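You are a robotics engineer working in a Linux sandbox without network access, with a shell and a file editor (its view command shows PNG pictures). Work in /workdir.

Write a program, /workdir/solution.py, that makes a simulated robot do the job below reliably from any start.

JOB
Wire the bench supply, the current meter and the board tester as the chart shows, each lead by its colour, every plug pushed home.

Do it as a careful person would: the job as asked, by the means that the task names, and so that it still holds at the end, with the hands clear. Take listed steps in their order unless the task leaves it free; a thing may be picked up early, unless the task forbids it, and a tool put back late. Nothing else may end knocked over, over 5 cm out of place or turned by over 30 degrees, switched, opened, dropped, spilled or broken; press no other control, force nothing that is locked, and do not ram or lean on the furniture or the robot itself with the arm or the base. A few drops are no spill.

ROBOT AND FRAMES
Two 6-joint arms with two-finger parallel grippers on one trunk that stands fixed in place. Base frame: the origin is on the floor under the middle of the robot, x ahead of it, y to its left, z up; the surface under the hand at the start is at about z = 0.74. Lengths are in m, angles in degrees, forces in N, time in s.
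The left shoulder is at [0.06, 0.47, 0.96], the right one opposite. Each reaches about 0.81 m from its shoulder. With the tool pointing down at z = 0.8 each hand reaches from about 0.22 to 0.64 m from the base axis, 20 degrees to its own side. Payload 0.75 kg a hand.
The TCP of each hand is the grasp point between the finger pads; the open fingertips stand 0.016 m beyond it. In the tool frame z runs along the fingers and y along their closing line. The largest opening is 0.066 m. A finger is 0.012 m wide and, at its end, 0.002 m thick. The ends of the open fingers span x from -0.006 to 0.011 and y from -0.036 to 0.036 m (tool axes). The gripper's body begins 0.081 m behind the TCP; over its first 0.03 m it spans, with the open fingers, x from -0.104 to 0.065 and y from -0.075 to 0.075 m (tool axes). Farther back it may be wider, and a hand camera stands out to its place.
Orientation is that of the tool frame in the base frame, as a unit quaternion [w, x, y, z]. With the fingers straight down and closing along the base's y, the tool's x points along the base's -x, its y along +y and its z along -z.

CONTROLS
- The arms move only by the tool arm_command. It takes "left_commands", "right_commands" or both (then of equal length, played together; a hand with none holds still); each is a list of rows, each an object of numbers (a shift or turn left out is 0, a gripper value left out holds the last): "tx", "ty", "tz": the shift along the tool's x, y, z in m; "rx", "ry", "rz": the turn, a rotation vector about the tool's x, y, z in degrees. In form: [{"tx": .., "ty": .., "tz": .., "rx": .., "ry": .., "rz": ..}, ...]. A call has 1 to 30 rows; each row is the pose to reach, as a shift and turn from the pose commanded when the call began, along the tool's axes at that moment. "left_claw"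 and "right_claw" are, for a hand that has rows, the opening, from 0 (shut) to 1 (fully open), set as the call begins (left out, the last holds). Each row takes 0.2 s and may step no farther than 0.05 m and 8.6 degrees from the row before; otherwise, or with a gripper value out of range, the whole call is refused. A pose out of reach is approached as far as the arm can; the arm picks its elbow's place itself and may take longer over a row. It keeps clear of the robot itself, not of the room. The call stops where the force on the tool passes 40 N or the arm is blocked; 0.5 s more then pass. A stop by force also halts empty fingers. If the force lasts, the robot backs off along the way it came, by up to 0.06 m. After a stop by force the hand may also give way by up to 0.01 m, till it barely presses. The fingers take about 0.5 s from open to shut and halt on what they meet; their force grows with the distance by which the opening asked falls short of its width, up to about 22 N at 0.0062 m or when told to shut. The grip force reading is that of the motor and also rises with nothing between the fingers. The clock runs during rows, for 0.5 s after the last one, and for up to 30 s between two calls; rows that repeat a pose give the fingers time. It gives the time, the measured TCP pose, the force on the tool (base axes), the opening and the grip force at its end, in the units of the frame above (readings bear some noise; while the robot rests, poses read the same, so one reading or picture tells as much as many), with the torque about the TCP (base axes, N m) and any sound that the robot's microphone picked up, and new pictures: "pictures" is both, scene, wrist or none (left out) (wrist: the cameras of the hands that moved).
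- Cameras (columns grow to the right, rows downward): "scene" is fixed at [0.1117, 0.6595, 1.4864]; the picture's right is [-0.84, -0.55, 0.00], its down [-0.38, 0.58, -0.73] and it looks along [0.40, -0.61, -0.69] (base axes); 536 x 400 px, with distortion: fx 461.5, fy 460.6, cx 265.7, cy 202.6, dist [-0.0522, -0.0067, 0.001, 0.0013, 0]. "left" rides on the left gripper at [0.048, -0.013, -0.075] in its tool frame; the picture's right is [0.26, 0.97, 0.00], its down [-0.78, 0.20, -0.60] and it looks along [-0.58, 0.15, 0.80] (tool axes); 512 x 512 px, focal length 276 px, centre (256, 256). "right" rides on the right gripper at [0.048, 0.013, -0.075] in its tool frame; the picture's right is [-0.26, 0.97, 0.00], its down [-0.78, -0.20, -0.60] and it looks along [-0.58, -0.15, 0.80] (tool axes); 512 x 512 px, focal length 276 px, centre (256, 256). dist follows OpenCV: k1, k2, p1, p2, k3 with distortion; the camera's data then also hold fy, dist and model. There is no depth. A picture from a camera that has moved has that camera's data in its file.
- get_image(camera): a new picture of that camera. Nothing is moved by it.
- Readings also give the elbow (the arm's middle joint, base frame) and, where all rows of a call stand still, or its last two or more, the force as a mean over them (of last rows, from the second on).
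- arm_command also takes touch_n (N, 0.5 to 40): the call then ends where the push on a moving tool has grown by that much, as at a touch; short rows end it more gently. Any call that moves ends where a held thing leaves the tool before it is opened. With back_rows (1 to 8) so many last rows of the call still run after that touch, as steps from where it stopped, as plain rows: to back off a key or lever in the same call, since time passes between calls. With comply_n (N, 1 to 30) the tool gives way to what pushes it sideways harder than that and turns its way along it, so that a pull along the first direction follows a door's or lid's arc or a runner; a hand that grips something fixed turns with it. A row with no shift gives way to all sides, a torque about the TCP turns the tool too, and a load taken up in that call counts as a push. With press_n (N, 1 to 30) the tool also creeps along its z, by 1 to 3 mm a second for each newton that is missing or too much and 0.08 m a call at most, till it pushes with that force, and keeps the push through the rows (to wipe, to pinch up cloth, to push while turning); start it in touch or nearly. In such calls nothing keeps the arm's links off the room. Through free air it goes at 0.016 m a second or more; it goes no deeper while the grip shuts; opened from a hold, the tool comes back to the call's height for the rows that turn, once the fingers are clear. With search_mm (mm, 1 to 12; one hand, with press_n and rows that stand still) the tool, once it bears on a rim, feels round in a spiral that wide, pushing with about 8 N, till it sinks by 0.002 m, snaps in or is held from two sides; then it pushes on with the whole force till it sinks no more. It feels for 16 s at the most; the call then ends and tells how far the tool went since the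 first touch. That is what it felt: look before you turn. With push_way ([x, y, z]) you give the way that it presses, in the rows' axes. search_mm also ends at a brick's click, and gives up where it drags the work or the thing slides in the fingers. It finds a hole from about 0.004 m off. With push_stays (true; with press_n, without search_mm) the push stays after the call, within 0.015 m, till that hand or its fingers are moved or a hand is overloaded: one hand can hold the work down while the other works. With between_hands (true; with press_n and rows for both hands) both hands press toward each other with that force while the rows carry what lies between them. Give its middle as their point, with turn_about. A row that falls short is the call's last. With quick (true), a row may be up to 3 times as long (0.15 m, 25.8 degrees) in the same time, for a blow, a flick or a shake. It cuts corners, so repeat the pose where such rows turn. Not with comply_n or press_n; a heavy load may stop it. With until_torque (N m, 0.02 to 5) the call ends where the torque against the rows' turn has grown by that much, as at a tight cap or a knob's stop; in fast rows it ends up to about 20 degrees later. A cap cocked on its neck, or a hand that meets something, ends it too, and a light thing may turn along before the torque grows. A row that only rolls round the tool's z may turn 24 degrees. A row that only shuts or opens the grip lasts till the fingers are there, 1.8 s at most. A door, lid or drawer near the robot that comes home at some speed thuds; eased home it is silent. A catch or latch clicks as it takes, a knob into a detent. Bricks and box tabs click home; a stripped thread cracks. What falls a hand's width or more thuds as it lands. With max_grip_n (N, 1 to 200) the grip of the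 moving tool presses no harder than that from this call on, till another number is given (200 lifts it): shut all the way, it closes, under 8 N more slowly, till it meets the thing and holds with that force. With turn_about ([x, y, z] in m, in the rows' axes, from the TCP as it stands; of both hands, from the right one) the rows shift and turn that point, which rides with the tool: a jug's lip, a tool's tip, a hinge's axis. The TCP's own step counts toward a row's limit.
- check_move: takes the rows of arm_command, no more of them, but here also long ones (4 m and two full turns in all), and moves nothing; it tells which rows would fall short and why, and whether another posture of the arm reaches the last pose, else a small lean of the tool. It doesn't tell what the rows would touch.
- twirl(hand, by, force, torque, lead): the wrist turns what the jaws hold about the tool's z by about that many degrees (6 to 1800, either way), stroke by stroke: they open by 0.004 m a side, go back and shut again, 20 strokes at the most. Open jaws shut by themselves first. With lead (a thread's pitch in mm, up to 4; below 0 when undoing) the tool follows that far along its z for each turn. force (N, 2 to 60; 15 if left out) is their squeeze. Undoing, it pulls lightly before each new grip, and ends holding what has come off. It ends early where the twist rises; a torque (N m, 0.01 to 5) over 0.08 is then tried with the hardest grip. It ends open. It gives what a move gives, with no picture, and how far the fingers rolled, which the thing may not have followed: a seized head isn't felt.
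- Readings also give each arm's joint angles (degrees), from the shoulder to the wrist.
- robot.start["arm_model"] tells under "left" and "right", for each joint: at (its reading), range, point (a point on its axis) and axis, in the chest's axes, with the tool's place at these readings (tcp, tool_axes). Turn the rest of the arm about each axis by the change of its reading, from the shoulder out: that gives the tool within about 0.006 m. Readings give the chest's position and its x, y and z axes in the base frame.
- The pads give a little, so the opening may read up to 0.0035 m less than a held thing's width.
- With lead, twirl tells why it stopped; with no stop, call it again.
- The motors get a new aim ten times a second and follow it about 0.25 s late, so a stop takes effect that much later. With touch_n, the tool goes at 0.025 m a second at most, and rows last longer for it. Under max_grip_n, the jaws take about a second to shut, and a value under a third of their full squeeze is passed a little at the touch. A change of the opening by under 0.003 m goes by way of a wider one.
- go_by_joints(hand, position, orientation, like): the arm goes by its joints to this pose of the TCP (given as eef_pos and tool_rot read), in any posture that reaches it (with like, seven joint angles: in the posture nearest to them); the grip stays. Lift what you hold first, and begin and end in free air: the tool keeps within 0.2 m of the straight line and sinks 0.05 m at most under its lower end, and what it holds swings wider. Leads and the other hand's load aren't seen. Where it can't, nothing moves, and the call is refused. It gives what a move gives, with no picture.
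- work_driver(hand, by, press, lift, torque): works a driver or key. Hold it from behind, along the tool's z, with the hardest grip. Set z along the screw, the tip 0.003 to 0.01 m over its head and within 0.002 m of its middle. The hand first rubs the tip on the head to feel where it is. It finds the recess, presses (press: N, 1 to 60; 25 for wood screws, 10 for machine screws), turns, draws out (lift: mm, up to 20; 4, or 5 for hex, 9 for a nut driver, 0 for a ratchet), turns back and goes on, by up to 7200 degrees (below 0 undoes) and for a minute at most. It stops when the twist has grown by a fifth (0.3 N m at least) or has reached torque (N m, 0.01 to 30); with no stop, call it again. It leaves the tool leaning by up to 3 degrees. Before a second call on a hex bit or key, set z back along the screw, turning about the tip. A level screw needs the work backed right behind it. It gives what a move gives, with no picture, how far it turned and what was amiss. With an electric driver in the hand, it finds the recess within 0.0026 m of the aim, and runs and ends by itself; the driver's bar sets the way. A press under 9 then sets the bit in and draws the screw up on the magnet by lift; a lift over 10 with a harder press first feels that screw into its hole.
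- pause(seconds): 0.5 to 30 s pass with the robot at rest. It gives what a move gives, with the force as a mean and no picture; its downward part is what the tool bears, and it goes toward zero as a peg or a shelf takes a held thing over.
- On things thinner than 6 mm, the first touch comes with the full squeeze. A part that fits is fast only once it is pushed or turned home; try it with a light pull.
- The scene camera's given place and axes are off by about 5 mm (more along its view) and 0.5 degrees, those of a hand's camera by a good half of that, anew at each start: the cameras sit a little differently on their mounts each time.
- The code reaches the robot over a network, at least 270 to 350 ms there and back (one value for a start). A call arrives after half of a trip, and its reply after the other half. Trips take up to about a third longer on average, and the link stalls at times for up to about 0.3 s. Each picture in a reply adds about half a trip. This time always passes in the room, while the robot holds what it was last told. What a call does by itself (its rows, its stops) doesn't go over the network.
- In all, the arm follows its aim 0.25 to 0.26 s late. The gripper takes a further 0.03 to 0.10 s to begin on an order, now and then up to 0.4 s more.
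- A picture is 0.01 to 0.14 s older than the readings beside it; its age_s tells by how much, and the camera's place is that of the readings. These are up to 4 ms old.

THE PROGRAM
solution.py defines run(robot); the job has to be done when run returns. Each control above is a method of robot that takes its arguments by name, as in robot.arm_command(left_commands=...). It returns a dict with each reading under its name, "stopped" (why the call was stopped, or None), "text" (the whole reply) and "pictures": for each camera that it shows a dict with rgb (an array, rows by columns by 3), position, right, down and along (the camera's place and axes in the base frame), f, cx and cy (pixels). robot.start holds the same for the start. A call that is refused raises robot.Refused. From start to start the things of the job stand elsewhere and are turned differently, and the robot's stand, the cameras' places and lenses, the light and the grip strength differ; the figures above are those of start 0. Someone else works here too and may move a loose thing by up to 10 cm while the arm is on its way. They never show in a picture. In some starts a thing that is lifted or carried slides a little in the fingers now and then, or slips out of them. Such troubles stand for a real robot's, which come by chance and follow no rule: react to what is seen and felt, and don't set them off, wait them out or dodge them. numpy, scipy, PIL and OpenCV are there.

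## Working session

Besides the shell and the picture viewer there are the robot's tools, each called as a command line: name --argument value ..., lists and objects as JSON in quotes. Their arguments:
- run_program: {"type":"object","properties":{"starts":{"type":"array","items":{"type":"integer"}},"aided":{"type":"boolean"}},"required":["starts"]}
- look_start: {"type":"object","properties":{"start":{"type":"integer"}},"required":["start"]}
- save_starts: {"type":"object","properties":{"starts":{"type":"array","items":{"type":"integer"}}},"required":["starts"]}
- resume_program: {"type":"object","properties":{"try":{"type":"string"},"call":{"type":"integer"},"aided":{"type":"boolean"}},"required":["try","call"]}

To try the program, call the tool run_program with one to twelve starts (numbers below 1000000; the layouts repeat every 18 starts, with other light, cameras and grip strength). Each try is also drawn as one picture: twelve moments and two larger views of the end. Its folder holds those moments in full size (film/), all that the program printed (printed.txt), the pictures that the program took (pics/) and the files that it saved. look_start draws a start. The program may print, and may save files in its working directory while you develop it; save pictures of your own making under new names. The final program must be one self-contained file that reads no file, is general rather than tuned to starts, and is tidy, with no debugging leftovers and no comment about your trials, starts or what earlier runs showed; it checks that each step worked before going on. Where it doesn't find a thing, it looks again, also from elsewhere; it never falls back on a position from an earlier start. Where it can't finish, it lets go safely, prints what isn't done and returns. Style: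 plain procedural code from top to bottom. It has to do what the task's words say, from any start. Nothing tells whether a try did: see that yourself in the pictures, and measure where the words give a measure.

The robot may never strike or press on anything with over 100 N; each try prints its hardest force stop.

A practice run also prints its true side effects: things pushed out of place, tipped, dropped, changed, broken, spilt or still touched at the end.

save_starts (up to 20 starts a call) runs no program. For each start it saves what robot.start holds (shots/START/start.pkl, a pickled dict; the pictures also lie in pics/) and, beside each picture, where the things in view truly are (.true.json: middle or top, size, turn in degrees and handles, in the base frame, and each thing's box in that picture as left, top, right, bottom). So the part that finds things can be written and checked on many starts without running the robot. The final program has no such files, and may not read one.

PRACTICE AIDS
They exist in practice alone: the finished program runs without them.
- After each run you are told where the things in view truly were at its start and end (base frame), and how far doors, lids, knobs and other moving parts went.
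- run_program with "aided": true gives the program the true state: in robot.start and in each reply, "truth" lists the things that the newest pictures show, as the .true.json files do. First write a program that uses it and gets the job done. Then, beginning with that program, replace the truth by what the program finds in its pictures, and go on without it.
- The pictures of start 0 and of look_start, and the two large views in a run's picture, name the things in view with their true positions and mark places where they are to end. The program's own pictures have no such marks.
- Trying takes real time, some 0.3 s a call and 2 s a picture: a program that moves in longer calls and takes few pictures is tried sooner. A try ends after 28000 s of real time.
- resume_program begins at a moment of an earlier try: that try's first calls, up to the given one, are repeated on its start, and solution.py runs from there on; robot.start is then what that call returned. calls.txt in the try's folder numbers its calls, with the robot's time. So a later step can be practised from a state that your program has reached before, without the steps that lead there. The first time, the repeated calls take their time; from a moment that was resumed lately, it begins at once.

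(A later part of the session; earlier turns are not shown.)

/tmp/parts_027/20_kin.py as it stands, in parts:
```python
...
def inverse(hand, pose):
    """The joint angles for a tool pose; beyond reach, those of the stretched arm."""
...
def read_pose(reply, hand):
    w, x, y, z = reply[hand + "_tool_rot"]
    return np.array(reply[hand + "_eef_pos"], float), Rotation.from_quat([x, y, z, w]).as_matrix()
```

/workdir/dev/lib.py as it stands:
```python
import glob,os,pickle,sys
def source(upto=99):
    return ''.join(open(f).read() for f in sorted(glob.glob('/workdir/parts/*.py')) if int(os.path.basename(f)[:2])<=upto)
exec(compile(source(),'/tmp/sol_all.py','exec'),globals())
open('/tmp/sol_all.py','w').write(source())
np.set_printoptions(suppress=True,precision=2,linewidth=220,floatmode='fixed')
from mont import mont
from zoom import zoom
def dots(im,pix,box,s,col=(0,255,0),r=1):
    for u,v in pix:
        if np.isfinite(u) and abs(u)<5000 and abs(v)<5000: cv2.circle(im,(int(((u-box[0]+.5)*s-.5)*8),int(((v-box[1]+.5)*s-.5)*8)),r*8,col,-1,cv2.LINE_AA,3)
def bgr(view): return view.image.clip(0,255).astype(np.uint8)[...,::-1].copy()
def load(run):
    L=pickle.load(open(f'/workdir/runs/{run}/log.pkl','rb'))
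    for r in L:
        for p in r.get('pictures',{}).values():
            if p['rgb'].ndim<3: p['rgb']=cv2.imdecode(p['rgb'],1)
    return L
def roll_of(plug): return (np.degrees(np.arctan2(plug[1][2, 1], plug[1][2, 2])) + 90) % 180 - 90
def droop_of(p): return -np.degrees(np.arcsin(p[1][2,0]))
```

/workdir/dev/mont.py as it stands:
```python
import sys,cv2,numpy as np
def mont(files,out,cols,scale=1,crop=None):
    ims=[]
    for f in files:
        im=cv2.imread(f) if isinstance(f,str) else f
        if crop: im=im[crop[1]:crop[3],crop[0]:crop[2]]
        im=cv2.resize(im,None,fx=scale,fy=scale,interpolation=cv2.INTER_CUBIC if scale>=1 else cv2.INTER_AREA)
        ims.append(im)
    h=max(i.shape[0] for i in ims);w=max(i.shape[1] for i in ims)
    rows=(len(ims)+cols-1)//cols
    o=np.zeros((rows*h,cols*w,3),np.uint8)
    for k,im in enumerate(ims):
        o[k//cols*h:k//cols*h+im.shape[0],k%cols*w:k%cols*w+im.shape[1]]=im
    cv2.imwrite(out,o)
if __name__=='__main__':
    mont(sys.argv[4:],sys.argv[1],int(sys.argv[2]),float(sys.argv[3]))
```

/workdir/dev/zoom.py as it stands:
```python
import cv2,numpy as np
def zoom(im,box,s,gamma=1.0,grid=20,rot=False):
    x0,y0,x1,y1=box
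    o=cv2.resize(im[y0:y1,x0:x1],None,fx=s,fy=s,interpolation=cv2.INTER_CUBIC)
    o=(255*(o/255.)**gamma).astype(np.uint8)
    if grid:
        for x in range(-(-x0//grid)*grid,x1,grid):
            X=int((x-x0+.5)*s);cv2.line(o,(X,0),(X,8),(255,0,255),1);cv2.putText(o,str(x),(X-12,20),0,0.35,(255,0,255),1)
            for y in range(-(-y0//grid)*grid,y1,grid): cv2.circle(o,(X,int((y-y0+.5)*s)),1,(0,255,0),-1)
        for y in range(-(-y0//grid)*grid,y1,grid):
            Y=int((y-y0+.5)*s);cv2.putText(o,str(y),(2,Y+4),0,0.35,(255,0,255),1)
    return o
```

```bash
cd /workdir; cat > dev/t96.py <<'EOF'
from lib import *
import re
for f in sorted(glob.glob('/workdir/runs/02[0-7]_*/events.txt')):
    run=f.split('/')[3]
    if run in('024_start189','025_start181'): continue
    ns=[int(l.split()[0]) for l in open(f) if 'force on the tool' in l]
    if not ns: continue
    L=pickle.load(open(f'/workdir/runs/{run}/log.pkl','rb'))
    for n in ns:
        k=L[n]['call'][1];h='left' if 'left_commands' in k else 'right'
        a,b=L[n-1],L[n]
        print(run[:3],run[9:],n,h[0],'gap %.1f->%.1f'%(a[h+'_finger_gap']*1e3,b[h+'_finger_gap']*1e3),'grip',b[h+'_gripper_force'],'F',np.round(a[h+'_ft_force']),np.round(b[h+'_ft_force']),'d',((np.array(b[h+'_eef_pos'])-a[h+'_eef_pos'])*1e3).round(1),'q',inverse(h,read_pose(a,h)).round().astype(int),'dt %.1f'%(b['time_s']-a['time_s']))
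print(L[n]['text'][:900])
EOF
cd dev; python3 t96.py | sed 's/\.00//g; s/  */ /g'
```

```text
020 11 102 r gap 23.7->15.0 grip 29.1 F [-6 -6 7] [-0 -1 2] d [-0.40 0.10 0] q [ 47 35 101 -18 48 124] dt 1.0
020 15 54 r gap 24.7->14.8 grip 33.5 F [-7 -4 8] [2 0 4] d [-0.50 0.20 0] q [ 33 28 118 -21 42 129] dt 1.0
020 15 117 r gap 19.4->10.9 grip 32.7 F [ -8 -11 8] [-0 0 -0] d [0.20 0.60 0.10] q [ 54 63 54 38 34 -62] dt 1.0
020 35 333 r gap 23.6->0.0 grip 0.0 F [-11 -13 18] [-2 -1 1] d [-6.70 5.10 0.10] q [ 49 32 108 11 26 -25] dt 1.2
020 46 230 l gap 20.2->22.0 grip 5.5 F [-5 10 8] [ 1 -2 -1] d [0.50 0.90 0.20] q [ 65 46 83 -42 41 87] dt 1.1
020 46 336 r gap 23.8->14.6 grip 33.5 F [-5 -6 14] [1 2 3] d [ 0.70 0.50 -0.10] q [ 54 30 118 -16 58 160] dt 1.2
021 56 143 r gap 20.7->15.0 grip 1.3 F [-10 -6 7] [ 2 1 -3] d [-0.70 -0.80 0.20] q [ 42 46 84 -38 58 109] dt 1.1
021 56 343 l gap 19.7->10.8 grip 25.2 F [-5 7 12] [-0 -1 2] d [ 0.10 -0.80 0.50] q [ 59 45 86 -40 37 90] dt 1.1
022 85 360 l gap 21.0->11.1 grip 24.1 F [-4 10 16] [ 1 -3 0] d [-3 -0.80 0.20] q [ 61 46 83 34 26 -56] dt 1.0
022 89 1911 r gap 24.8->8.1 grip 24.8 F [-7 -6 11] [1 2 2] d [-0.10 -0.10 -0.10] q [ 56 37 102 -34 55 127] dt 1.0
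024 171 96 l gap 20.1->12.3 grip 3.4 F [-6 9 9] [-2 2 -2] d [-1.80 -2.10 0] q [ 55 49 78 24 28 -47] dt 1.1
024 179 696 l gap 21.2->13.4 grip 0.1 F [-10 3 22] [-3 -1 4] d [ 0.10 0.80 -0.10] q [ 30 22 139 -93 23 140] dt 1.1
024 179 860 r gap 23.5->5.0 grip 3.0 F [ -8 -14 14] [3 5 0] d [-3.10 4 0.10] q [ 59 39 94 10 34 -27] dt 1.1
024 233 73 l gap 18.5->14.8 grip 0.4 F [-3 -0 20] [-2 1 -1] d [1.60 0.20 0.20] q [ 25 24 127 -17 42 142] dt 1.1
025 183 381 l gap 20.8->10.8 grip 24.8 F [-8 5 13] [ 2 -3 2] d [-0.50 -0.80 0.10] q [ 39 31 116 -17 58 161] dt 1.0
027 277 109 r gap 19.7->10.9 grip 33.2 F [-6 -8 9] [ 1 -0 1] d [-1.10 0.40 -0.10] q [ 44 44 87 45 40 -92] dt 1.1
027 277 422 l gap 19.9->23.8 grip 4.7 F [-6 11 16] [-0 1 -1] d [-1.10 -0.80 0] q [ 64 40 96 -13 72 162] dt 1.0
time_s: 1009.4
left_eef_pos: [0.2548, 0.1658, 0.7598]
left_tool_rot: [-0.18, 0.691, -0.676, -0.184]
left_ft_force: [-0.5, 0.6, -1.0]
left_mean force: [-7.05, 10.15, 16.27]
left_wrist_torque: [-0.16, -0.06, -0.03]
left_finger_gap: 0.0238
left_gripper_force: 4.7
left_joint angles: [64.0, 40.6, 0.0, 95.4, -12.6, 71.8, 162.2]
left_elbow: [0.1662, 0.2537, 1.1483]
right_eef_pos: [0.2751, -0.3777, 0.978]
right_tool_rot: [-09, -0.014, 1.0, 0.019]
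right_ft_force: [-0.8, -0.7, -0.1]
right_mean force: [2.86, 0.99, -0.46]
right_wrist_torque: [-0.01, 0.08, 0.02]
right_finger_gap: 0.0662
right_gripper_force: 0.0
right_joint angles: [21.1, -21.3, 0.0, 127.4, 2.6, 74.1, 18.7]
right_elbow: [099, -0.4894, 1.2619]
left joints allow a turn about the tool's z of: [210.0, -10.0]
chest position: [-0.0, -0.0, 0.9601]
chest axes: [[1.0, 0.0, 0.0], [0.0, 1.0, 0.0], [0.0, 0.0, 1.0]]
stops so far: 2, the hard
```

run_program --starts '[282,283,284,285,286,287,297,305,315,323,289,291]'

```text
start 282: the program ran to its end; ended at 1328 s after 521 calls; force stops 0; side effects: none; picture: runs/028_start282/film.png
truly, at the start (base frame, m): yellow patch lead middle [0.284, 0.012, 0.742]; yellow patch plug middle [0.306, 0.244, 0.746], turned -5.0 degrees; yellow patch plug middle [0.262, -0.221, 0.746], turned -6.0 degrees; blue patch lead middle [0.352, 0.141, 0.743]; blue patch plug middle [0.356, 0.31, 0.746], turned -2.0 degrees; blue patch plug middle [0.347, -0.028, 0.746], turned -2.0 degrees; white patch lead middle [0.436, -0.164, 0.743]; white patch plug middle [0.455, 0.003, 0.746], turned -6.0 degrees; white patch plug middle [0.417, -0.332, 0.744], turned -7.0 degrees; red patch lead middle [0.372, 0.032, 0.743]; red patch plug middle [0.386, 0.204, 0.746], turned -4.0 degrees; red patch plug middle [0.359, -0.139, 0.746], turned -4.0 degrees; black patch lead middle [0.45, -0.012, 0.743]; black patch plug middle [0.437, 0.159, 0.746], turned 0.0 degrees; black patch plug middle [0.471, -0.183, 0.746], turned 7.0 degrees; black spacer middle [0.299, -0.403, 0.757], turned -90.0 degrees
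truly, at the end (base frame, m): yellow patch lead middle [0.393, -0.009, 0.77]; yellow patch plug middle [0.479, 0.16, 0.784], turned -90.0 degrees; yellow patch plug middle [0.479, -0.18, 0.784], turned 90.0 degrees; blue patch lead middle [0.397, 0.153, 0.771]; blue patch plug middle [0.476, 0.25, 0.784], turned -89.0 degrees; blue patch plug middle [0.476, 0.058, 0.784], turned 90.0 degrees; white patch lead middle [0.399, -0.171, 0.769]; white patch plug middle [0.475, -0.27, 0.784], turned 90.0 degrees; red patch lead middle [0.398, 0.107, 0.769]; red patch plug middle [0.479, 0.205, 0.784], turned -90.0 degrees; red patch plug middle [0.479, 0.014, 0.784], turned 90.0 degrees; black patch lead middle [0.399, -0.124, 0.768]; black patch plug middle [0.479, -0.03, 0.784], turned -90.0 degrees; black patch plug middle [0.479, -0.225, 0.784], turned 89.0 degrees; reel spindle middle [0.275, -0.445, 0.776], turned -90.0 degrees; black spacer middle [0.299, -0.403, 0.757], turned -90.0 degrees
All five leads are plugged home.
snapped 10 calls 522 cpu 106

start 283: the program ran to its end; ended at 1321 s after 541 calls; force stops 2, the hardest at 40 N; side effects: none; picture: runs/028_start283/film.png
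truly, at the start (base frame, m): yellow patch lead middle [0.237, -0.025, 0.742]; yellow patch plug middle [0.255, 0.208, 0.746], turned -4.0 degrees; yellow patch plug middle [0.219, -0.259, 0.746], turned -4.0 degrees; blue patch lead middle [0.319, 0.128, 0.746]; blue patch plug middle [0.288, 0.293, 0.746], turned 10.0 degrees; blue patch plug middle [0.365, -0.033, 0.747], turned 21.0 degrees; white patch lead middle [0.341, -0.118, 0.742]; white patch plug middle [0.343, 0.051, 0.744], turned 0.0 degrees; white patch plug middle [0.339, -0.286, 0.744], turned -1.0 degrees; red patch lead middle [0.395, 0.072, 0.742]; red patch plug middle [0.416, 0.243, 0.746], turned -5.0 degrees; red patch plug middle [0.383, -0.1, 0.746], turned -5.0 degrees; black patch lead middle [0.421, -0.005, 0.743]; black patch plug middle [0.413, 0.167, 0.746], turned 2.0 degrees; black patch plug middle [0.428, -0.177, 0.746], turned 2.0 degrees; black spacer middle [0.299, -0.403, 0.757], turned -90.0 degrees
truly, at the end (base frame, m): yellow patch lead middle [0.393, -0.009, 0.769]; yellow patch plug middle [0.479, 0.16, 0.784], turned -90.0 degrees; yellow patch plug middle [0.479, -0.18, 0.784], turned 90.0 degrees; blue patch lead middle [0.398, 0.153, 0.77]; blue patch plug middle [0.476, 0.25, 0.784], turned -89.0 degrees; white patch lead middle [0.399, -0.172, 0.769]; white patch plug middle [0.476, -0.27, 0.784], turned 90.0 degrees; red patch lead middle [0.398, 0.109, 0.767]; red patch plug middle [0.479, 0.205, 0.784], turned -90.0 degrees; black patch lead middle [0.399, -0.125, 0.767]; black patch plug middle [0.479, -0.225, 0.784], turned 90.0 degrees; reel spindle middle [0.275, -0.445, 0.776], turned -90.0 degrees; black spacer middle [0.299, -0.403, 0.757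], turned -90.0 degrees; black spacer middle [0.253, -0.403, 0.757], turned -90.0 degrees; red toe clamp middle [0.345, -0.406, 0.757], turned -90.0 degrees; brass thumb nut middle [0.253, -0.489, 0.754], turned -90.0 degrees
All five leads are plugged home.
snapped 10 calls 542 cpu 105

start 284: the program ran to its end; ended at 1036 s after 432 calls; force stops 0; side effects: none; picture: runs/028_start284/film.png
truly, at the start (base frame, m): yellow patch lead middle [0.276, 0.013, 0.744]; yellow patch plug middle [0.306, 0.242, 0.746], turned -8.0 degrees; yellow patch plug middle [0.242, -0.216, 0.746], turned -11.0 degrees; blue patch lead middle [0.276, 0.008, 0.744]; blue patch plug middle [0.278, 0.176, 0.746], turned -1.0 degrees; blue patch plug middle [0.273, -0.161, 0.746], turned -3.0 degrees; white patch lead middle [0.351, -0.135, 0.742]; white patch plug middle [0.345, 0.033, 0.744], turned 2.0 degrees; white patch plug middle [0.357, -0.304, 0.744], turned 2.0 degrees; red patch lead middle [0.424, 0.032, 0.743]; red patch plug middle [0.4, 0.203, 0.746], turned 8.0 degrees; red patch plug middle [0.448, -0.138, 0.746], turned 8.0 degrees; black patch lead middle [0.4, -0.062, 0.744]; black patch plug middle [0.427, 0.108, 0.746], turned -5.0 degrees; black patch plug middle [0.369, -0.231, 0.746], turned -9.0 degrees; black spacer middle [0.299, -0.403, 0.757], turned -90.0 degrees
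truly, at the end (base frame, m): yellow patch lead middle [0.396, -0.013, 0.767]; yellow patch plug middle [0.479, 0.16, 0.784], turned -90.0 degrees; yellow patch plug middle [0.479, -0.18, 0.784], turned 90.0 degrees; blue patch lead middle [0.412, 0.144, 0.769]; blue patch plug middle [0.476, 0.25, 0.784], turned -89.0 degrees; blue patch plug middle [0.476, 0.058, 0.784], turned 90.0 degrees; white patch lead middle [0.399, -0.171, 0.769]; white patch plug middle [0.475, -0.076, 0.784], turned -90.0 degrees; white patch plug middle [0.475, -0.27, 0.784], turned 90.0 degrees; red patch lead middle [0.402, 0.106, 0.763]; red patch plug middle [0.479, 0.205, 0.784], turned -90.0 degrees; red patch plug middle [0.479, 0.014, 0.784], turned 90.0 degrees; black patch lead middle [0.4, -0.126, 0.767]; black patch plug middle [0.479, -0.03, 0.784], turned -90.0 degrees; black patch plug middle [0.479, -0.225, 0.784], turned 90.0 degrees; reel spindle middle [0.275, -0.445, 0.776], turned -90.0 degrees
All five leads are plugged home.
snapped 10 calls 433 cpu 86

start 285: the program ran to its end; ended at 1260 s after 513 calls; force stops 0; side effects: none; picture: runs/028_start285/film.png
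truly, at the start (base frame, m): yellow patch lead middle [0.287, -0.061, 0.742]; yellow patch plug middle [0.339, 0.167, 0.746], turned -13.0 degrees; yellow patch plug middle [0.235, -0.289, 0.746], turned -13.0 degrees; blue patch lead middle [0.281, 0.143, 0.743]; blue patch plug middle [0.299, 0.309, 0.746], turned -2.0 degrees; blue patch plug middle [0.22, -0.01, 0.746], turned -34.0 degrees; white patch lead middle [0.345, -0.155, 0.742]; white patch plug middle [0.319, 0.011, 0.744], turned 9.0 degrees; white patch plug middle [0.371, -0.322, 0.744], turned 9.0 degrees; red patch lead middle [0.41, 0.027, 0.743]; red patch plug middle [0.446, 0.195, 0.746], turned -12.0 degrees; red patch plug middle [0.377, -0.141, 0.746], turned -10.0 degrees; black patch lead middle [0.417, -0.057, 0.744]; black patch plug middle [0.404, 0.115, 0.747], turned 2.0 degrees; black patch plug middle [0.427, -0.228, 0.746], turned 3.0 degrees; black spacer middle [0.299, -0.403, 0.757], turned -90.0 degrees
truly, at the end (base frame, m): yellow patch lead middle [0.394, -0.01, 0.767]; yellow patch plug middle [0.479, 0.16, 0.784], turned -90.0 degrees; yellow patch plug middle [0.479, -0.18, 0.784], turned 90.0 degrees; blue patch lead middle [0.398, 0.153, 0.77]; blue patch plug middle [0.476, 0.25, 0.784], turned -90.0 degrees; blue patch plug middle [0.476, 0.058, 0.785], turned 91.0 degrees; white patch lead middle [0.399, -0.171, 0.769]; white patch plug middle [0.476, -0.27, 0.784], turned 90.0 degrees; red patch lead middle [0.398, 0.109, 0.767]; red patch plug middle [0.479, 0.205, 0.784], turned -90.0 degrees; red patch plug middle [0.479, 0.014, 0.784], turned 90.0 degrees; black patch lead middle [0.399, -0.127, 0.768]; black patch plug middle [0.479, -0.03, 0.784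], turned -90.0 degrees; black patch plug middle [0.479, -0.225, 0.784], turned 61.0 degrees; reel spindle middle [0.275, -0.445, 0.776], turned -90.0 degrees; black spacer middle [0.299, -0.403, 0.757], turned -90.0 degrees
All five leads are plugged home.
snapped 10 calls 514 cpu 93

start 286: the program ran to its end; ended at 1150 s after 475 calls; force stops 0; side effects: none; picture: runs/028_start286/film.png
truly, at the start (base frame, m): yellow patch lead middle [0.305, -0.017, 0.742]; yellow patch plug middle [0.308, 0.216, 0.746], turned -2.0 degrees; yellow patch plug middle [0.295, -0.251, 0.746], turned -5.0 degrees; blue patch lead middle [0.324, -0.003, 0.744]; blue patch plug middle [0.356, 0.163, 0.746], turned -10.0 degrees; blue patch plug middle [0.286, -0.166, 0.746], turned -13.0 degrees; white patch lead middle [0.353, -0.157, 0.742]; white patch plug middle [0.344, 0.011, 0.744], turned 3.0 degrees; white patch plug middle [0.363, -0.326, 0.744], turned 3.0 degrees; red patch lead middle [0.405, 0.069, 0.743]; red patch plug middle [0.42, 0.241, 0.746], turned -5.0 degrees; red patch plug middle [0.39, -0.102, 0.746], turned -5.0 degrees; black patch lead middle [0.456, -0.005, 0.743]; black patch plug middle [0.452, 0.167, 0.746], turned 1.0 degrees; black patch plug middle [0.46, -0.177, 0.746], turned 1.0 degrees; black spacer middle [0.299, -0.403, 0.757], turned -90.0 degrees
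truly, at the end (base frame, m): yellow patch lead middle [0.394, -0.01, 0.766]; yellow patch plug middle [0.479, 0.16, 0.784], turned -90.0 degrees; yellow patch plug middle [0.479, -0.18, 0.784], turned 90.0 degrees; blue patch lead middle [0.398, 0.153, 0.772]; blue patch plug middle [0.476, 0.25, 0.785], turned -90.0 degrees; blue patch plug middle [0.476, 0.058, 0.784], turned 91.0 degrees; white patch lead middle [0.399, -0.172, 0.768]; white patch plug middle [0.476, -0.076, 0.784], turned -90.0 degrees; white patch plug middle [0.475, -0.27, 0.784], turned 90.0 degrees; red patch lead middle [0.399, 0.109, 0.767]; red patch plug middle [0.479, 0.205, 0.784], turned -90.0 degrees; red patch plug middle [0.479, 0.014, 0.784], turned 90.0 degrees; black patch lead middle [0.401, -0.122, 0.766]; black patch plug middle [0.479, -0.03, 0.784], turned -90.0 degrees; black patch plug middle [0.479, -0.225, 0.784], turned 89.0 degrees; reel spindle middle [0.275, -0.445, 0.776], turned -90.0 degrees
All five leads are plugged home.
snapped 10 calls 476 cpu 84

start 287: the program ran to its end; ended at 1441 s after 538 calls; force stops 0; side effects: none; picture: runs/028_start287/film.png
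truly, at the start (base frame, m): yellow patch lead middle [0.308, 0.147, 0.742]; yellow patch plug middle [0.372, -0.078, 0.746], turned 15.0 degrees; blue patch lead middle [0.324, 0.214, 0.744]; blue patch plug middle [0.308, 0.378, 0.746], turned 17.0 degrees; blue patch plug middle [0.281, 0.055, 0.746], turned -25.0 degrees; white patch lead middle [0.397, -0.058, 0.742]; white patch plug middle [0.362, 0.107, 0.744], turned 12.0 degrees; white patch plug middle [0.436, -0.222, 0.744], turned 15.0 degrees; red patch lead middle [0.364, 0.205, 0.743]; red patch plug middle [0.34, 0.376, 0.746], turned 8.0 degrees; red patch plug middle [0.387, 0.035, 0.746], turned 8.0 degrees; black patch lead middle [0.423, 0.017, 0.744]; black patch plug middle [0.442, 0.187, 0.746], turned -5.0 degrees; black patch plug middle [0.377, -0.147, 0.746], turned -25.0 degrees; red toe clamp middle [0.345, -0.306, 0.757], turned -90.0 degrees; black spacer middle [0.299, -0.303, 0.757], turned -90.0 degrees
truly, at the end (base frame, m): yellow patch lead middle [0.394, 0.091, 0.766]; yellow patch plug middle [0.479, 0.26, 0.784], turned -90.0 degrees; blue patch lead middle [0.41, 0.25, 0.762]; blue patch plug middle [0.476, 0.35, 0.785], turned -90.0 degrees; white patch lead middle [0.4, -0.072, 0.767]; white patch plug middle [0.475, 0.024, 0.784], turned -90.0 degrees; white patch plug middle [0.475, -0.17, 0.784], turned 90.0 degrees; red patch lead middle [0.405, 0.209, 0.766]; red patch plug middle [0.479, 0.305, 0.784], turned -90.0 degrees; red patch plug middle [0.479, 0.114, 0.784], turned 90.0 degrees; black patch lead middle [0.399, -0.026, 0.769]; reel spindle middle [0.275, -0.345, 0.776], turned -90.0 degrees; brass thumb nut middle [0.253, -0.389, 0.754], turned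 -90.0 degrees; brass thumb nut middle [0.303, -0.389, 0.754], turned -90.0 degrees; red toe clamp middle [0.345, -0.378, 0.757], turned -90.0 degrees; black spacer middle [0.253, -0.303, 0.757], turned -90.0 degrees
All five leads are plugged home.
snapped 10 calls 539 cpu 117

start 297: the program ran to its end; ended at 1049 s after 437 calls; force stops 0; side effects: none; picture: runs/028_start297/film.png
truly, at the start (base frame, m): yellow patch lead middle [0.271, 0.049, 0.742]; yellow patch plug middle [0.257, 0.281, 0.746], turned 4.0 degrees; yellow patch plug middle [0.285, -0.184, 0.746], turned 3.0 degrees; blue patch lead middle [0.257, 0.011, 0.744]; blue patch plug middle [0.259, 0.181, 0.746], turned 0.0 degrees; blue patch plug middle [0.252, -0.159, 0.746], turned -3.0 degrees; white patch lead middle [0.312, -0.16, 0.742]; white patch plug middle [0.349, 0.004, 0.744], turned -13.0 degrees; white patch plug middle [0.275, -0.325, 0.744], turned -13.0 degrees; red patch lead middle [0.38, 0.073, 0.744]; red patch plug middle [0.392, 0.245, 0.746], turned -3.0 degrees; red patch plug middle [0.372, -0.099, 0.746], turned -1.0 degrees; black patch lead middle [0.373, 0.011, 0.743]; black patch plug middle [0.329, 0.178, 0.746], turned 15.0 degrees; black patch plug middle [0.416, -0.156, 0.746], turned 15.0 degrees; scrap tray middle [0.385, 0.4, 0.749], turned -90.0 degrees
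truly, at the end (base frame, m): yellow patch lead middle [0.394, -0.01, 0.766]; yellow patch plug middle [0.479, 0.16, 0.784], turned -90.0 degrees; yellow patch plug middle [0.479, -0.18, 0.784], turned 90.0 degrees; blue patch lead middle [0.397, 0.154, 0.773]; blue patch plug middle [0.476, 0.25, 0.785], turned -90.0 degrees; white patch lead middle [0.399, -0.172, 0.768]; white patch plug middle [0.475, -0.27, 0.784], turned 90.0 degrees; red patch lead middle [0.398, 0.109, 0.767]; red patch plug middle [0.479, 0.205, 0.784], turned -90.0 degrees; black patch lead middle [0.4, -0.124, 0.766]; black patch plug middle [0.479, -0.225, 0.784], turned 89.0 degrees; reel spindle middle [0.275, -0.445, 0.776], turned -90.0 degrees; black spacer middle [0.299, -0.403, 0.757], turned -90.0 degrees; black spacer middle [0.253, -0.403, 0.757], turned -90.0 degrees; red toe clamp middle [0.345, -0.406, 0.757], turned -90.0 degrees; brass thumb nut middle [0.303, -0.489, 0.754], turned -90.0 degrees
All five leads are plugged home.
snapped 10 calls 438 cpu 76

start 305: the program ran to its end; ended at 1258 s after 518 calls; force stops 0; side effects: none; picture: runs/028_start305/film.png
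truly, at the start (base frame, m): yellow patch lead middle [0.308, 0.147, 0.742]; yellow patch plug middle [0.249, 0.373, 0.746], turned 15.0 degrees; yellow patch plug middle [0.372, -0.078, 0.746], turned 15.0 degrees; blue patch lead middle [0.324, 0.214, 0.744]; blue patch plug middle [0.308, 0.378, 0.746], turned 17.0 degrees; blue patch plug middle [0.281, 0.055, 0.746], turned -25.0 degrees; white patch lead middle [0.397, -0.058, 0.742]; white patch plug middle [0.362, 0.107, 0.744], turned 12.0 degrees; white patch plug middle [0.436, -0.222, 0.744], turned 15.0 degrees; red patch lead middle [0.364, 0.205, 0.743]; red patch plug middle [0.34, 0.376, 0.746], turned 8.0 degrees; red patch plug middle [0.387, 0.035, 0.746], turned 8.0 degrees; black patch lead middle [0.423, 0.017, 0.744]; black patch plug middle [0.441, 0.187, 0.746], turned -5.0 degrees; black patch plug middle [0.377, -0.147, 0.746], turned -25.0 degrees; red toe clamp middle [0.345, -0.306, 0.757], turned -90.0 degrees
truly, at the end (base frame, m): yellow patch lead middle [0.395, 0.09, 0.763]; yellow patch plug middle [0.479, 0.26, 0.784], turned -90.0 degrees; yellow patch plug middle [0.479, -0.08, 0.784], turned 90.0 degrees; blue patch lead middle [0.409, 0.25, 0.762]; blue patch plug middle [0.476, 0.35, 0.784], turned -90.0 degrees; blue patch plug middle [0.476, 0.158, 0.784], turned 91.0 degrees; white patch lead middle [0.401, -0.072, 0.765]; white patch plug middle [0.475, 0.024, 0.784], turned -90.0 degrees; white patch plug middle [0.476, -0.17, 0.784], turned 90.0 degrees; red patch lead middle [0.405, 0.209, 0.766]; red patch plug middle [0.479, 0.305, 0.784], turned -90.0 degrees; red patch plug middle [0.479, 0.114, 0.784], turned 90.0 degrees; black patch lead middle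 [0.404, -0.028, 0.769]; black patch plug middle [0.479, 0.07, 0.784], turned -90.0 degrees; black patch plug middle [0.479, -0.125, 0.784], turned 90.0 degrees; reel spindle middle [0.275, -0.345, 0.776], turned -90.0 degrees
All five leads are plugged home.
snapped 10 calls 519 cpu 105

start 315: the program ran to its end; ended at 1088 s after 472 calls; force stops 0; side effects: none; picture: runs/028_start315/film.png
truly, at the start (base frame, m): yellow patch lead middle [0.271, 0.049, 0.742]; yellow patch plug middle [0.257, 0.281, 0.746], turned 4.0 degrees; yellow patch plug middle [0.285, -0.184, 0.746], turned 3.0 degrees; blue patch lead middle [0.257, 0.011, 0.744]; blue patch plug middle [0.259, 0.181, 0.746], turned 0.0 degrees; blue patch plug middle [0.252, -0.159, 0.746], turned -3.0 degrees; white patch lead middle [0.312, -0.16, 0.742]; white patch plug middle [0.349, 0.004, 0.744], turned -13.0 degrees; white patch plug middle [0.275, -0.325, 0.744], turned -13.0 degrees; red patch lead middle [0.38, 0.073, 0.744]; red patch plug middle [0.392, 0.245, 0.746], turned -3.0 degrees; red patch plug middle [0.372, -0.099, 0.746], turned -1.0 degrees; black patch lead middle [0.373, 0.011, 0.743]; black patch plug middle [0.329, 0.178, 0.746], turned 15.0 degrees; black patch plug middle [0.416, -0.156, 0.746], turned 15.0 degrees; scrap tray middle [0.385, 0.4, 0.749], turned -90.0 degrees
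truly, at the end (base frame, m): yellow patch lead middle [0.394, -0.009, 0.766]; yellow patch plug middle [0.479, 0.16, 0.784], turned -90.0 degrees; yellow patch plug middle [0.479, -0.18, 0.784], turned 89.0 degrees; blue patch lead middle [0.398, 0.153, 0.77]; blue patch plug middle [0.476, 0.25, 0.784], turned -90.0 degrees; white patch lead middle [0.399, -0.172, 0.768]; white patch plug middle [0.475, -0.076, 0.784], turned -90.0 degrees; white patch plug middle [0.475, -0.27, 0.784], turned 90.0 degrees; red patch lead middle [0.398, 0.109, 0.767]; red patch plug middle [0.479, 0.205, 0.784], turned -90.0 degrees; red patch plug middle [0.479, 0.014, 0.784], turned 90.0 degrees; black patch lead middle [0.399, -0.125, 0.767]; black patch plug middle [0.479, -0.03, 0.784], turned -90.0 degrees; black patch plug middle [0.479, -0.225, 0.784], turned 89.0 degrees; reel spindle middle [0.275, -0.445, 0.776], turned -90.0 degrees; black spacer middle [0.299, -0.403, 0.757], turned -90.0 degrees
All five leads are plugged home.
snapped 10 calls 473 cpu 86

start 323: the program ran to its end; ended at 1605 s after 631 calls; force stops 1, the hardest at 40 N; side effects: none; picture: runs/028_start323/film.png
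truly, at the start (base frame, m): yellow patch lead middle [0.308, 0.147, 0.742]; yellow patch plug middle [0.249, 0.373, 0.746], turned 15.0 degrees; yellow patch plug middle [0.372, -0.078, 0.746], turned 15.0 degrees; blue patch lead middle [0.324, 0.214, 0.744]; blue patch plug middle [0.308, 0.378, 0.746], turned 17.0 degrees; blue patch plug middle [0.281, 0.055, 0.746], turned -25.0 degrees; white patch lead middle [0.397, -0.058, 0.742]; white patch plug middle [0.362, 0.107, 0.744], turned 12.0 degrees; white patch plug middle [0.436, -0.222, 0.744], turned 15.0 degrees; red patch lead middle [0.364, 0.205, 0.743]; red patch plug middle [0.34, 0.376, 0.746], turned 8.0 degrees; red patch plug middle [0.387, 0.035, 0.746], turned 8.0 degrees; black patch lead middle [0.423, 0.017, 0.744]; black patch plug middle [0.441, 0.187, 0.746], turned -5.0 degrees; black patch plug middle [0.377, -0.147, 0.746], turned -25.0 degrees; red toe clamp middle [0.345, -0.306, 0.757], turned -90.0 degrees
truly, at the end (base frame, m): yellow patch lead middle [0.403, 0.093, 0.774]; yellow patch plug middle [0.479, 0.26, 0.784], turned -90.0 degrees; blue patch lead middle [0.405, 0.253, 0.76]; blue patch plug middle [0.476, 0.35, 0.784], turned -90.0 degrees; blue patch plug middle [0.476, 0.158, 0.784], turned 91.0 degrees; white patch lead middle [0.4, -0.072, 0.767]; red patch lead middle [0.405, 0.212, 0.763]; red patch plug middle [0.479, 0.305, 0.784], turned -90.0 degrees; black patch lead middle [0.399, -0.027, 0.767]; reel spindle middle [0.275, -0.345, 0.776], turned -90.0 degrees; brass thumb nut middle [0.253, -0.389, 0.754], turned -90.0 degrees; brass thumb nut middle [0.303, -0.389, 0.754], turned -90.0 degrees; red toe clamp middle [0.345, -0.378, 0.757],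 turned -90.0 degrees; black spacer middle [0.253, -0.303, 0.757], turned -90.0 degrees; black spacer middle [0.299, -0.303, 0.757], turned -90.0 degrees; red toe clamp middle [0.345, -0.306, 0.757], turned -90.0 degrees
All five leads are plugged home.
snapped 10 calls 632 cpu 128

start 289: the program ran to its end; ended at 1184 s after 485 calls; force stops 0; side effects: none; picture: runs/028_start289/film.png
truly, at the start (base frame, m): yellow patch lead middle [0.274, -0.129, 0.743]; yellow patch plug middle [0.286, 0.102, 0.747], turned 0.0 degrees; yellow patch plug middle [0.243, -0.359, 0.746], turned -7.0 degrees; blue patch lead middle [0.297, 0.079, 0.743]; blue patch plug middle [0.302, 0.247, 0.746], turned -1.0 degrees; blue patch plug middle [0.288, -0.089, 0.747], turned 2.0 degrees; white patch lead middle [0.339, -0.162, 0.743]; white patch plug middle [0.388, -0.004, 0.745], turned -30.0 degrees; white patch plug middle [0.336, -0.329, 0.744], turned 5.0 degrees; red patch lead middle [0.368, -0.081, 0.743]; red patch plug middle [0.36, 0.091, 0.746], turned 4.0 degrees; red patch plug middle [0.373, -0.253, 0.746], turned 2.0 degrees; black patch lead middle [0.419, -0.195, 0.743]; black patch plug middle [0.433, -0.024, 0.746], turned -5.0 degrees; black patch plug middle [0.405, -0.367, 0.746], turned -5.0 degrees; scrap tray middle [0.385, 0.35, 0.749], turned -90.0 degrees
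truly, at the end (base frame, m): yellow patch lead middle [0.396, -0.062, 0.764]; yellow patch plug middle [0.479, 0.11, 0.784], turned -90.0 degrees; yellow patch plug middle [0.479, -0.23, 0.784], turned 89.0 degrees; blue patch lead middle [0.399, 0.1, 0.766]; blue patch plug middle [0.476, 0.2, 0.784], turned -89.0 degrees; blue patch plug middle [0.476, 0.008, 0.784], turned 90.0 degrees; white patch lead middle [0.4, -0.221, 0.767]; white patch plug middle [0.475, -0.126, 0.784], turned -90.0 degrees; white patch plug middle [0.475, -0.32, 0.784], turned 90.0 degrees; red patch lead middle [0.4, 0.059, 0.763]; red patch plug middle [0.479, 0.155, 0.784], turned -90.0 degrees; red patch plug middle [0.479, -0.036, 0.784], turned 90.0 degrees; black patch lead middle [0.4, -0.177, 0.765]; black patch plug middle [0.479, -0.08, 0.784], turned -90.0 degrees; black patch plug middle [0.479, -0.275, 0.784], turned 90.0 degrees; black spacer middle [0.253, -0.453, 0.757], turned -90.0 degrees
All five leads are plugged home.
snapped 10 calls 486 cpu 87

start 291: the program ran to its end; ended at 1096 s after 448 calls; force stops 0; side effects: none; picture: runs/028_start291/film.png
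truly, at the start (base frame, m): yellow patch lead middle [0.36, 0.053, 0.742]; yellow patch plug middle [0.296, 0.277, 0.746], turned 16.0 degrees; yellow patch plug middle [0.425, -0.172, 0.746], turned 15.0 degrees; blue patch lead middle [0.374, 0.184, 0.743]; blue patch plug middle [0.393, 0.352, 0.746], turned -7.0 degrees; blue patch plug middle [0.353, 0.017, 0.746], turned -7.0 degrees; white patch lead middle [0.373, -0.039, 0.744]; white patch plug middle [0.384, 0.129, 0.744], turned -4.0 degrees; white patch plug middle [0.369, -0.207, 0.744], turned -2.0 degrees; red patch lead middle [0.444, 0.173, 0.743]; red patch plug middle [0.476, 0.343, 0.746], turned -11.0 degrees; red patch plug middle [0.412, 0.004, 0.746], turned -11.0 degrees; black patch lead middle [0.482, 0.009, 0.743]; black patch plug middle [0.493, 0.181, 0.746], turned -4.0 degrees; black patch plug middle [0.471, -0.163, 0.746], turned -4.0 degrees; black spacer middle [0.349, -0.353, 0.757], turned -90.0 degrees
truly, at the end (base frame, m): yellow patch lead middle [0.449, 0.04, 0.759]; yellow patch plug middle [0.529, 0.21, 0.784], turned -90.0 degrees; blue patch lead middle [0.457, 0.214, 0.767]; blue patch plug middle [0.526, 0.3, 0.784], turned 90.0 degrees; blue patch plug middle [0.526, 0.108, 0.784], turned -89.0 degrees; white patch lead middle [0.45, -0.119, 0.768]; white patch plug middle [0.526, -0.22, 0.784], turned 90.0 degrees; red patch lead middle [0.451, 0.16, 0.762]; red patch plug middle [0.529, 0.255, 0.784], turned -90.0 degrees; black patch plug middle [0.529, -0.175, 0.784], turned 90.0 degrees; reel spindle middle [0.325, -0.395, 0.776], turned -90.0 degrees; black spacer middle [0.303, -0.353, 0.757], turned -90.0 degrees; brass thumb nut middle [0.303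, -0.439, 0.754], turned -90.0 degrees; black spacer middle [0.349, -0.353, 0.757], turned -90.0 degrees; brass thumb nut middle [0.353, -0.439, 0.754], turned -90.0 degrees; red toe clamp middle [0.395, -0.356, 0.757], turned -90.0 degrees
All five leads are plugged home.
snapped 10 calls 449 cpu 92
```

```bash
cd /workdir; for s in 282 283 284 285 286 287 297 305 315 323 289 291; do echo -n "$s: "; python3 dev/ev.py 028_start$s | sed -E 's/[0-9]+ [a-z]+-[a-z]+ (L?L|L-SL|LHFLPDL)PIp\* \| //g'; done
```

```text
282: bla,whi,red,blu,yel | 37 ~blue LPDLLPDS | 69 ~red LPDLLPDS | 98 ~white F-NL-SLPDL-SLPDS | 329 red-meter LLPI-DLPIp* | 
283: bla,red,whi,blu,yel | 49 ~blue LPDS | 69 ~white LPDLLPDS | 102 ~red LPDLPDS | 195 red-supply LP-c-<stop>LPIp* | 340 blue-suppl LP-c-<stop>LPIp* | 419 yellow-met LPI-pDLHFLPDLPIp* | 495 yellow-tes FL-SLPIp* | 
284: red,bla,whi,blu,yel | 31 ~white LPDLLPDS | 63 ~black LHLPDLLPDS | 
285: bla,red,whi,yel,blu | 41 ~yellow LPDS | 58 ~white LPDS | 75 ~red LPDLLPDS | 112 black-supp LPI-pDLPIp* | 406 yellow-tes L-SLLPIp* | 
286: bla,red,whi,yel,blu | 31 ~blue LPDS | 50 ~white LPDL-SLPDS | 84 ~red LPDLLPDS | 116 black-supp FLPDLLPIp* | 161 black-test FLLPIp* | 
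287: whi,bla,red,yel,blu | 56 ~yellow LPDS | 74 ~red LPDL-SLP-c-LPDS | 123 ~black LPDLLPDS | 320 red-meter L-SLHFLPDLPIp* | 
297: bla,red,whi,yel,blu | 34 ~white LPDS | 51 ~red LPDLLPDS | 
305: whi,bla,red,yel,blu | 46 ~yellow LPDS | 68 ~red LPDL-SLPDS | 107 ~black LP-<left>LPDLLPDS | 326 red-meter L-SLHFLPDLPIp* | 476 blue-meter LLLPIp* | 
315: bla,red,whi,yel,blu | 37 ~white LPDS | 60 ~red LPDLLPDS | 167 red-supply LP-<arr>LP-<arr>FLPDLPIp* | 
323: whi,bla,red,yel,blu | 56 ~yellow LPDS | 74 ~red LPDL-SLP-c-<left>LP-<left>LPD<left>S | 138 ~black LPD<left>SLPDS | 200 white-test LP-c-<stop>LPIp* | 245 black-supp LHFLP-FLPDLPIp* | 305 black-test LLPIpp* | 378 red-supply LHFLP-<left>FLPDLPIp* | 469 yellow-met RLPDLHFLPDLPIp* | 
289: bla,red,whi,blu,yel | 30 ~white LPDS | 53 ~red LPDL-SLPDS | 367 yellow-met LHFLFLPDLLPIp* | 411 yellow-tes L-SLPI-DLPI-DLLPIp* | 
291: bla,red,whi,yel,blu | 35 ~blue LPDS | 53 ~yellow LPDS | 72 ~red LPDLLPDS | 
```

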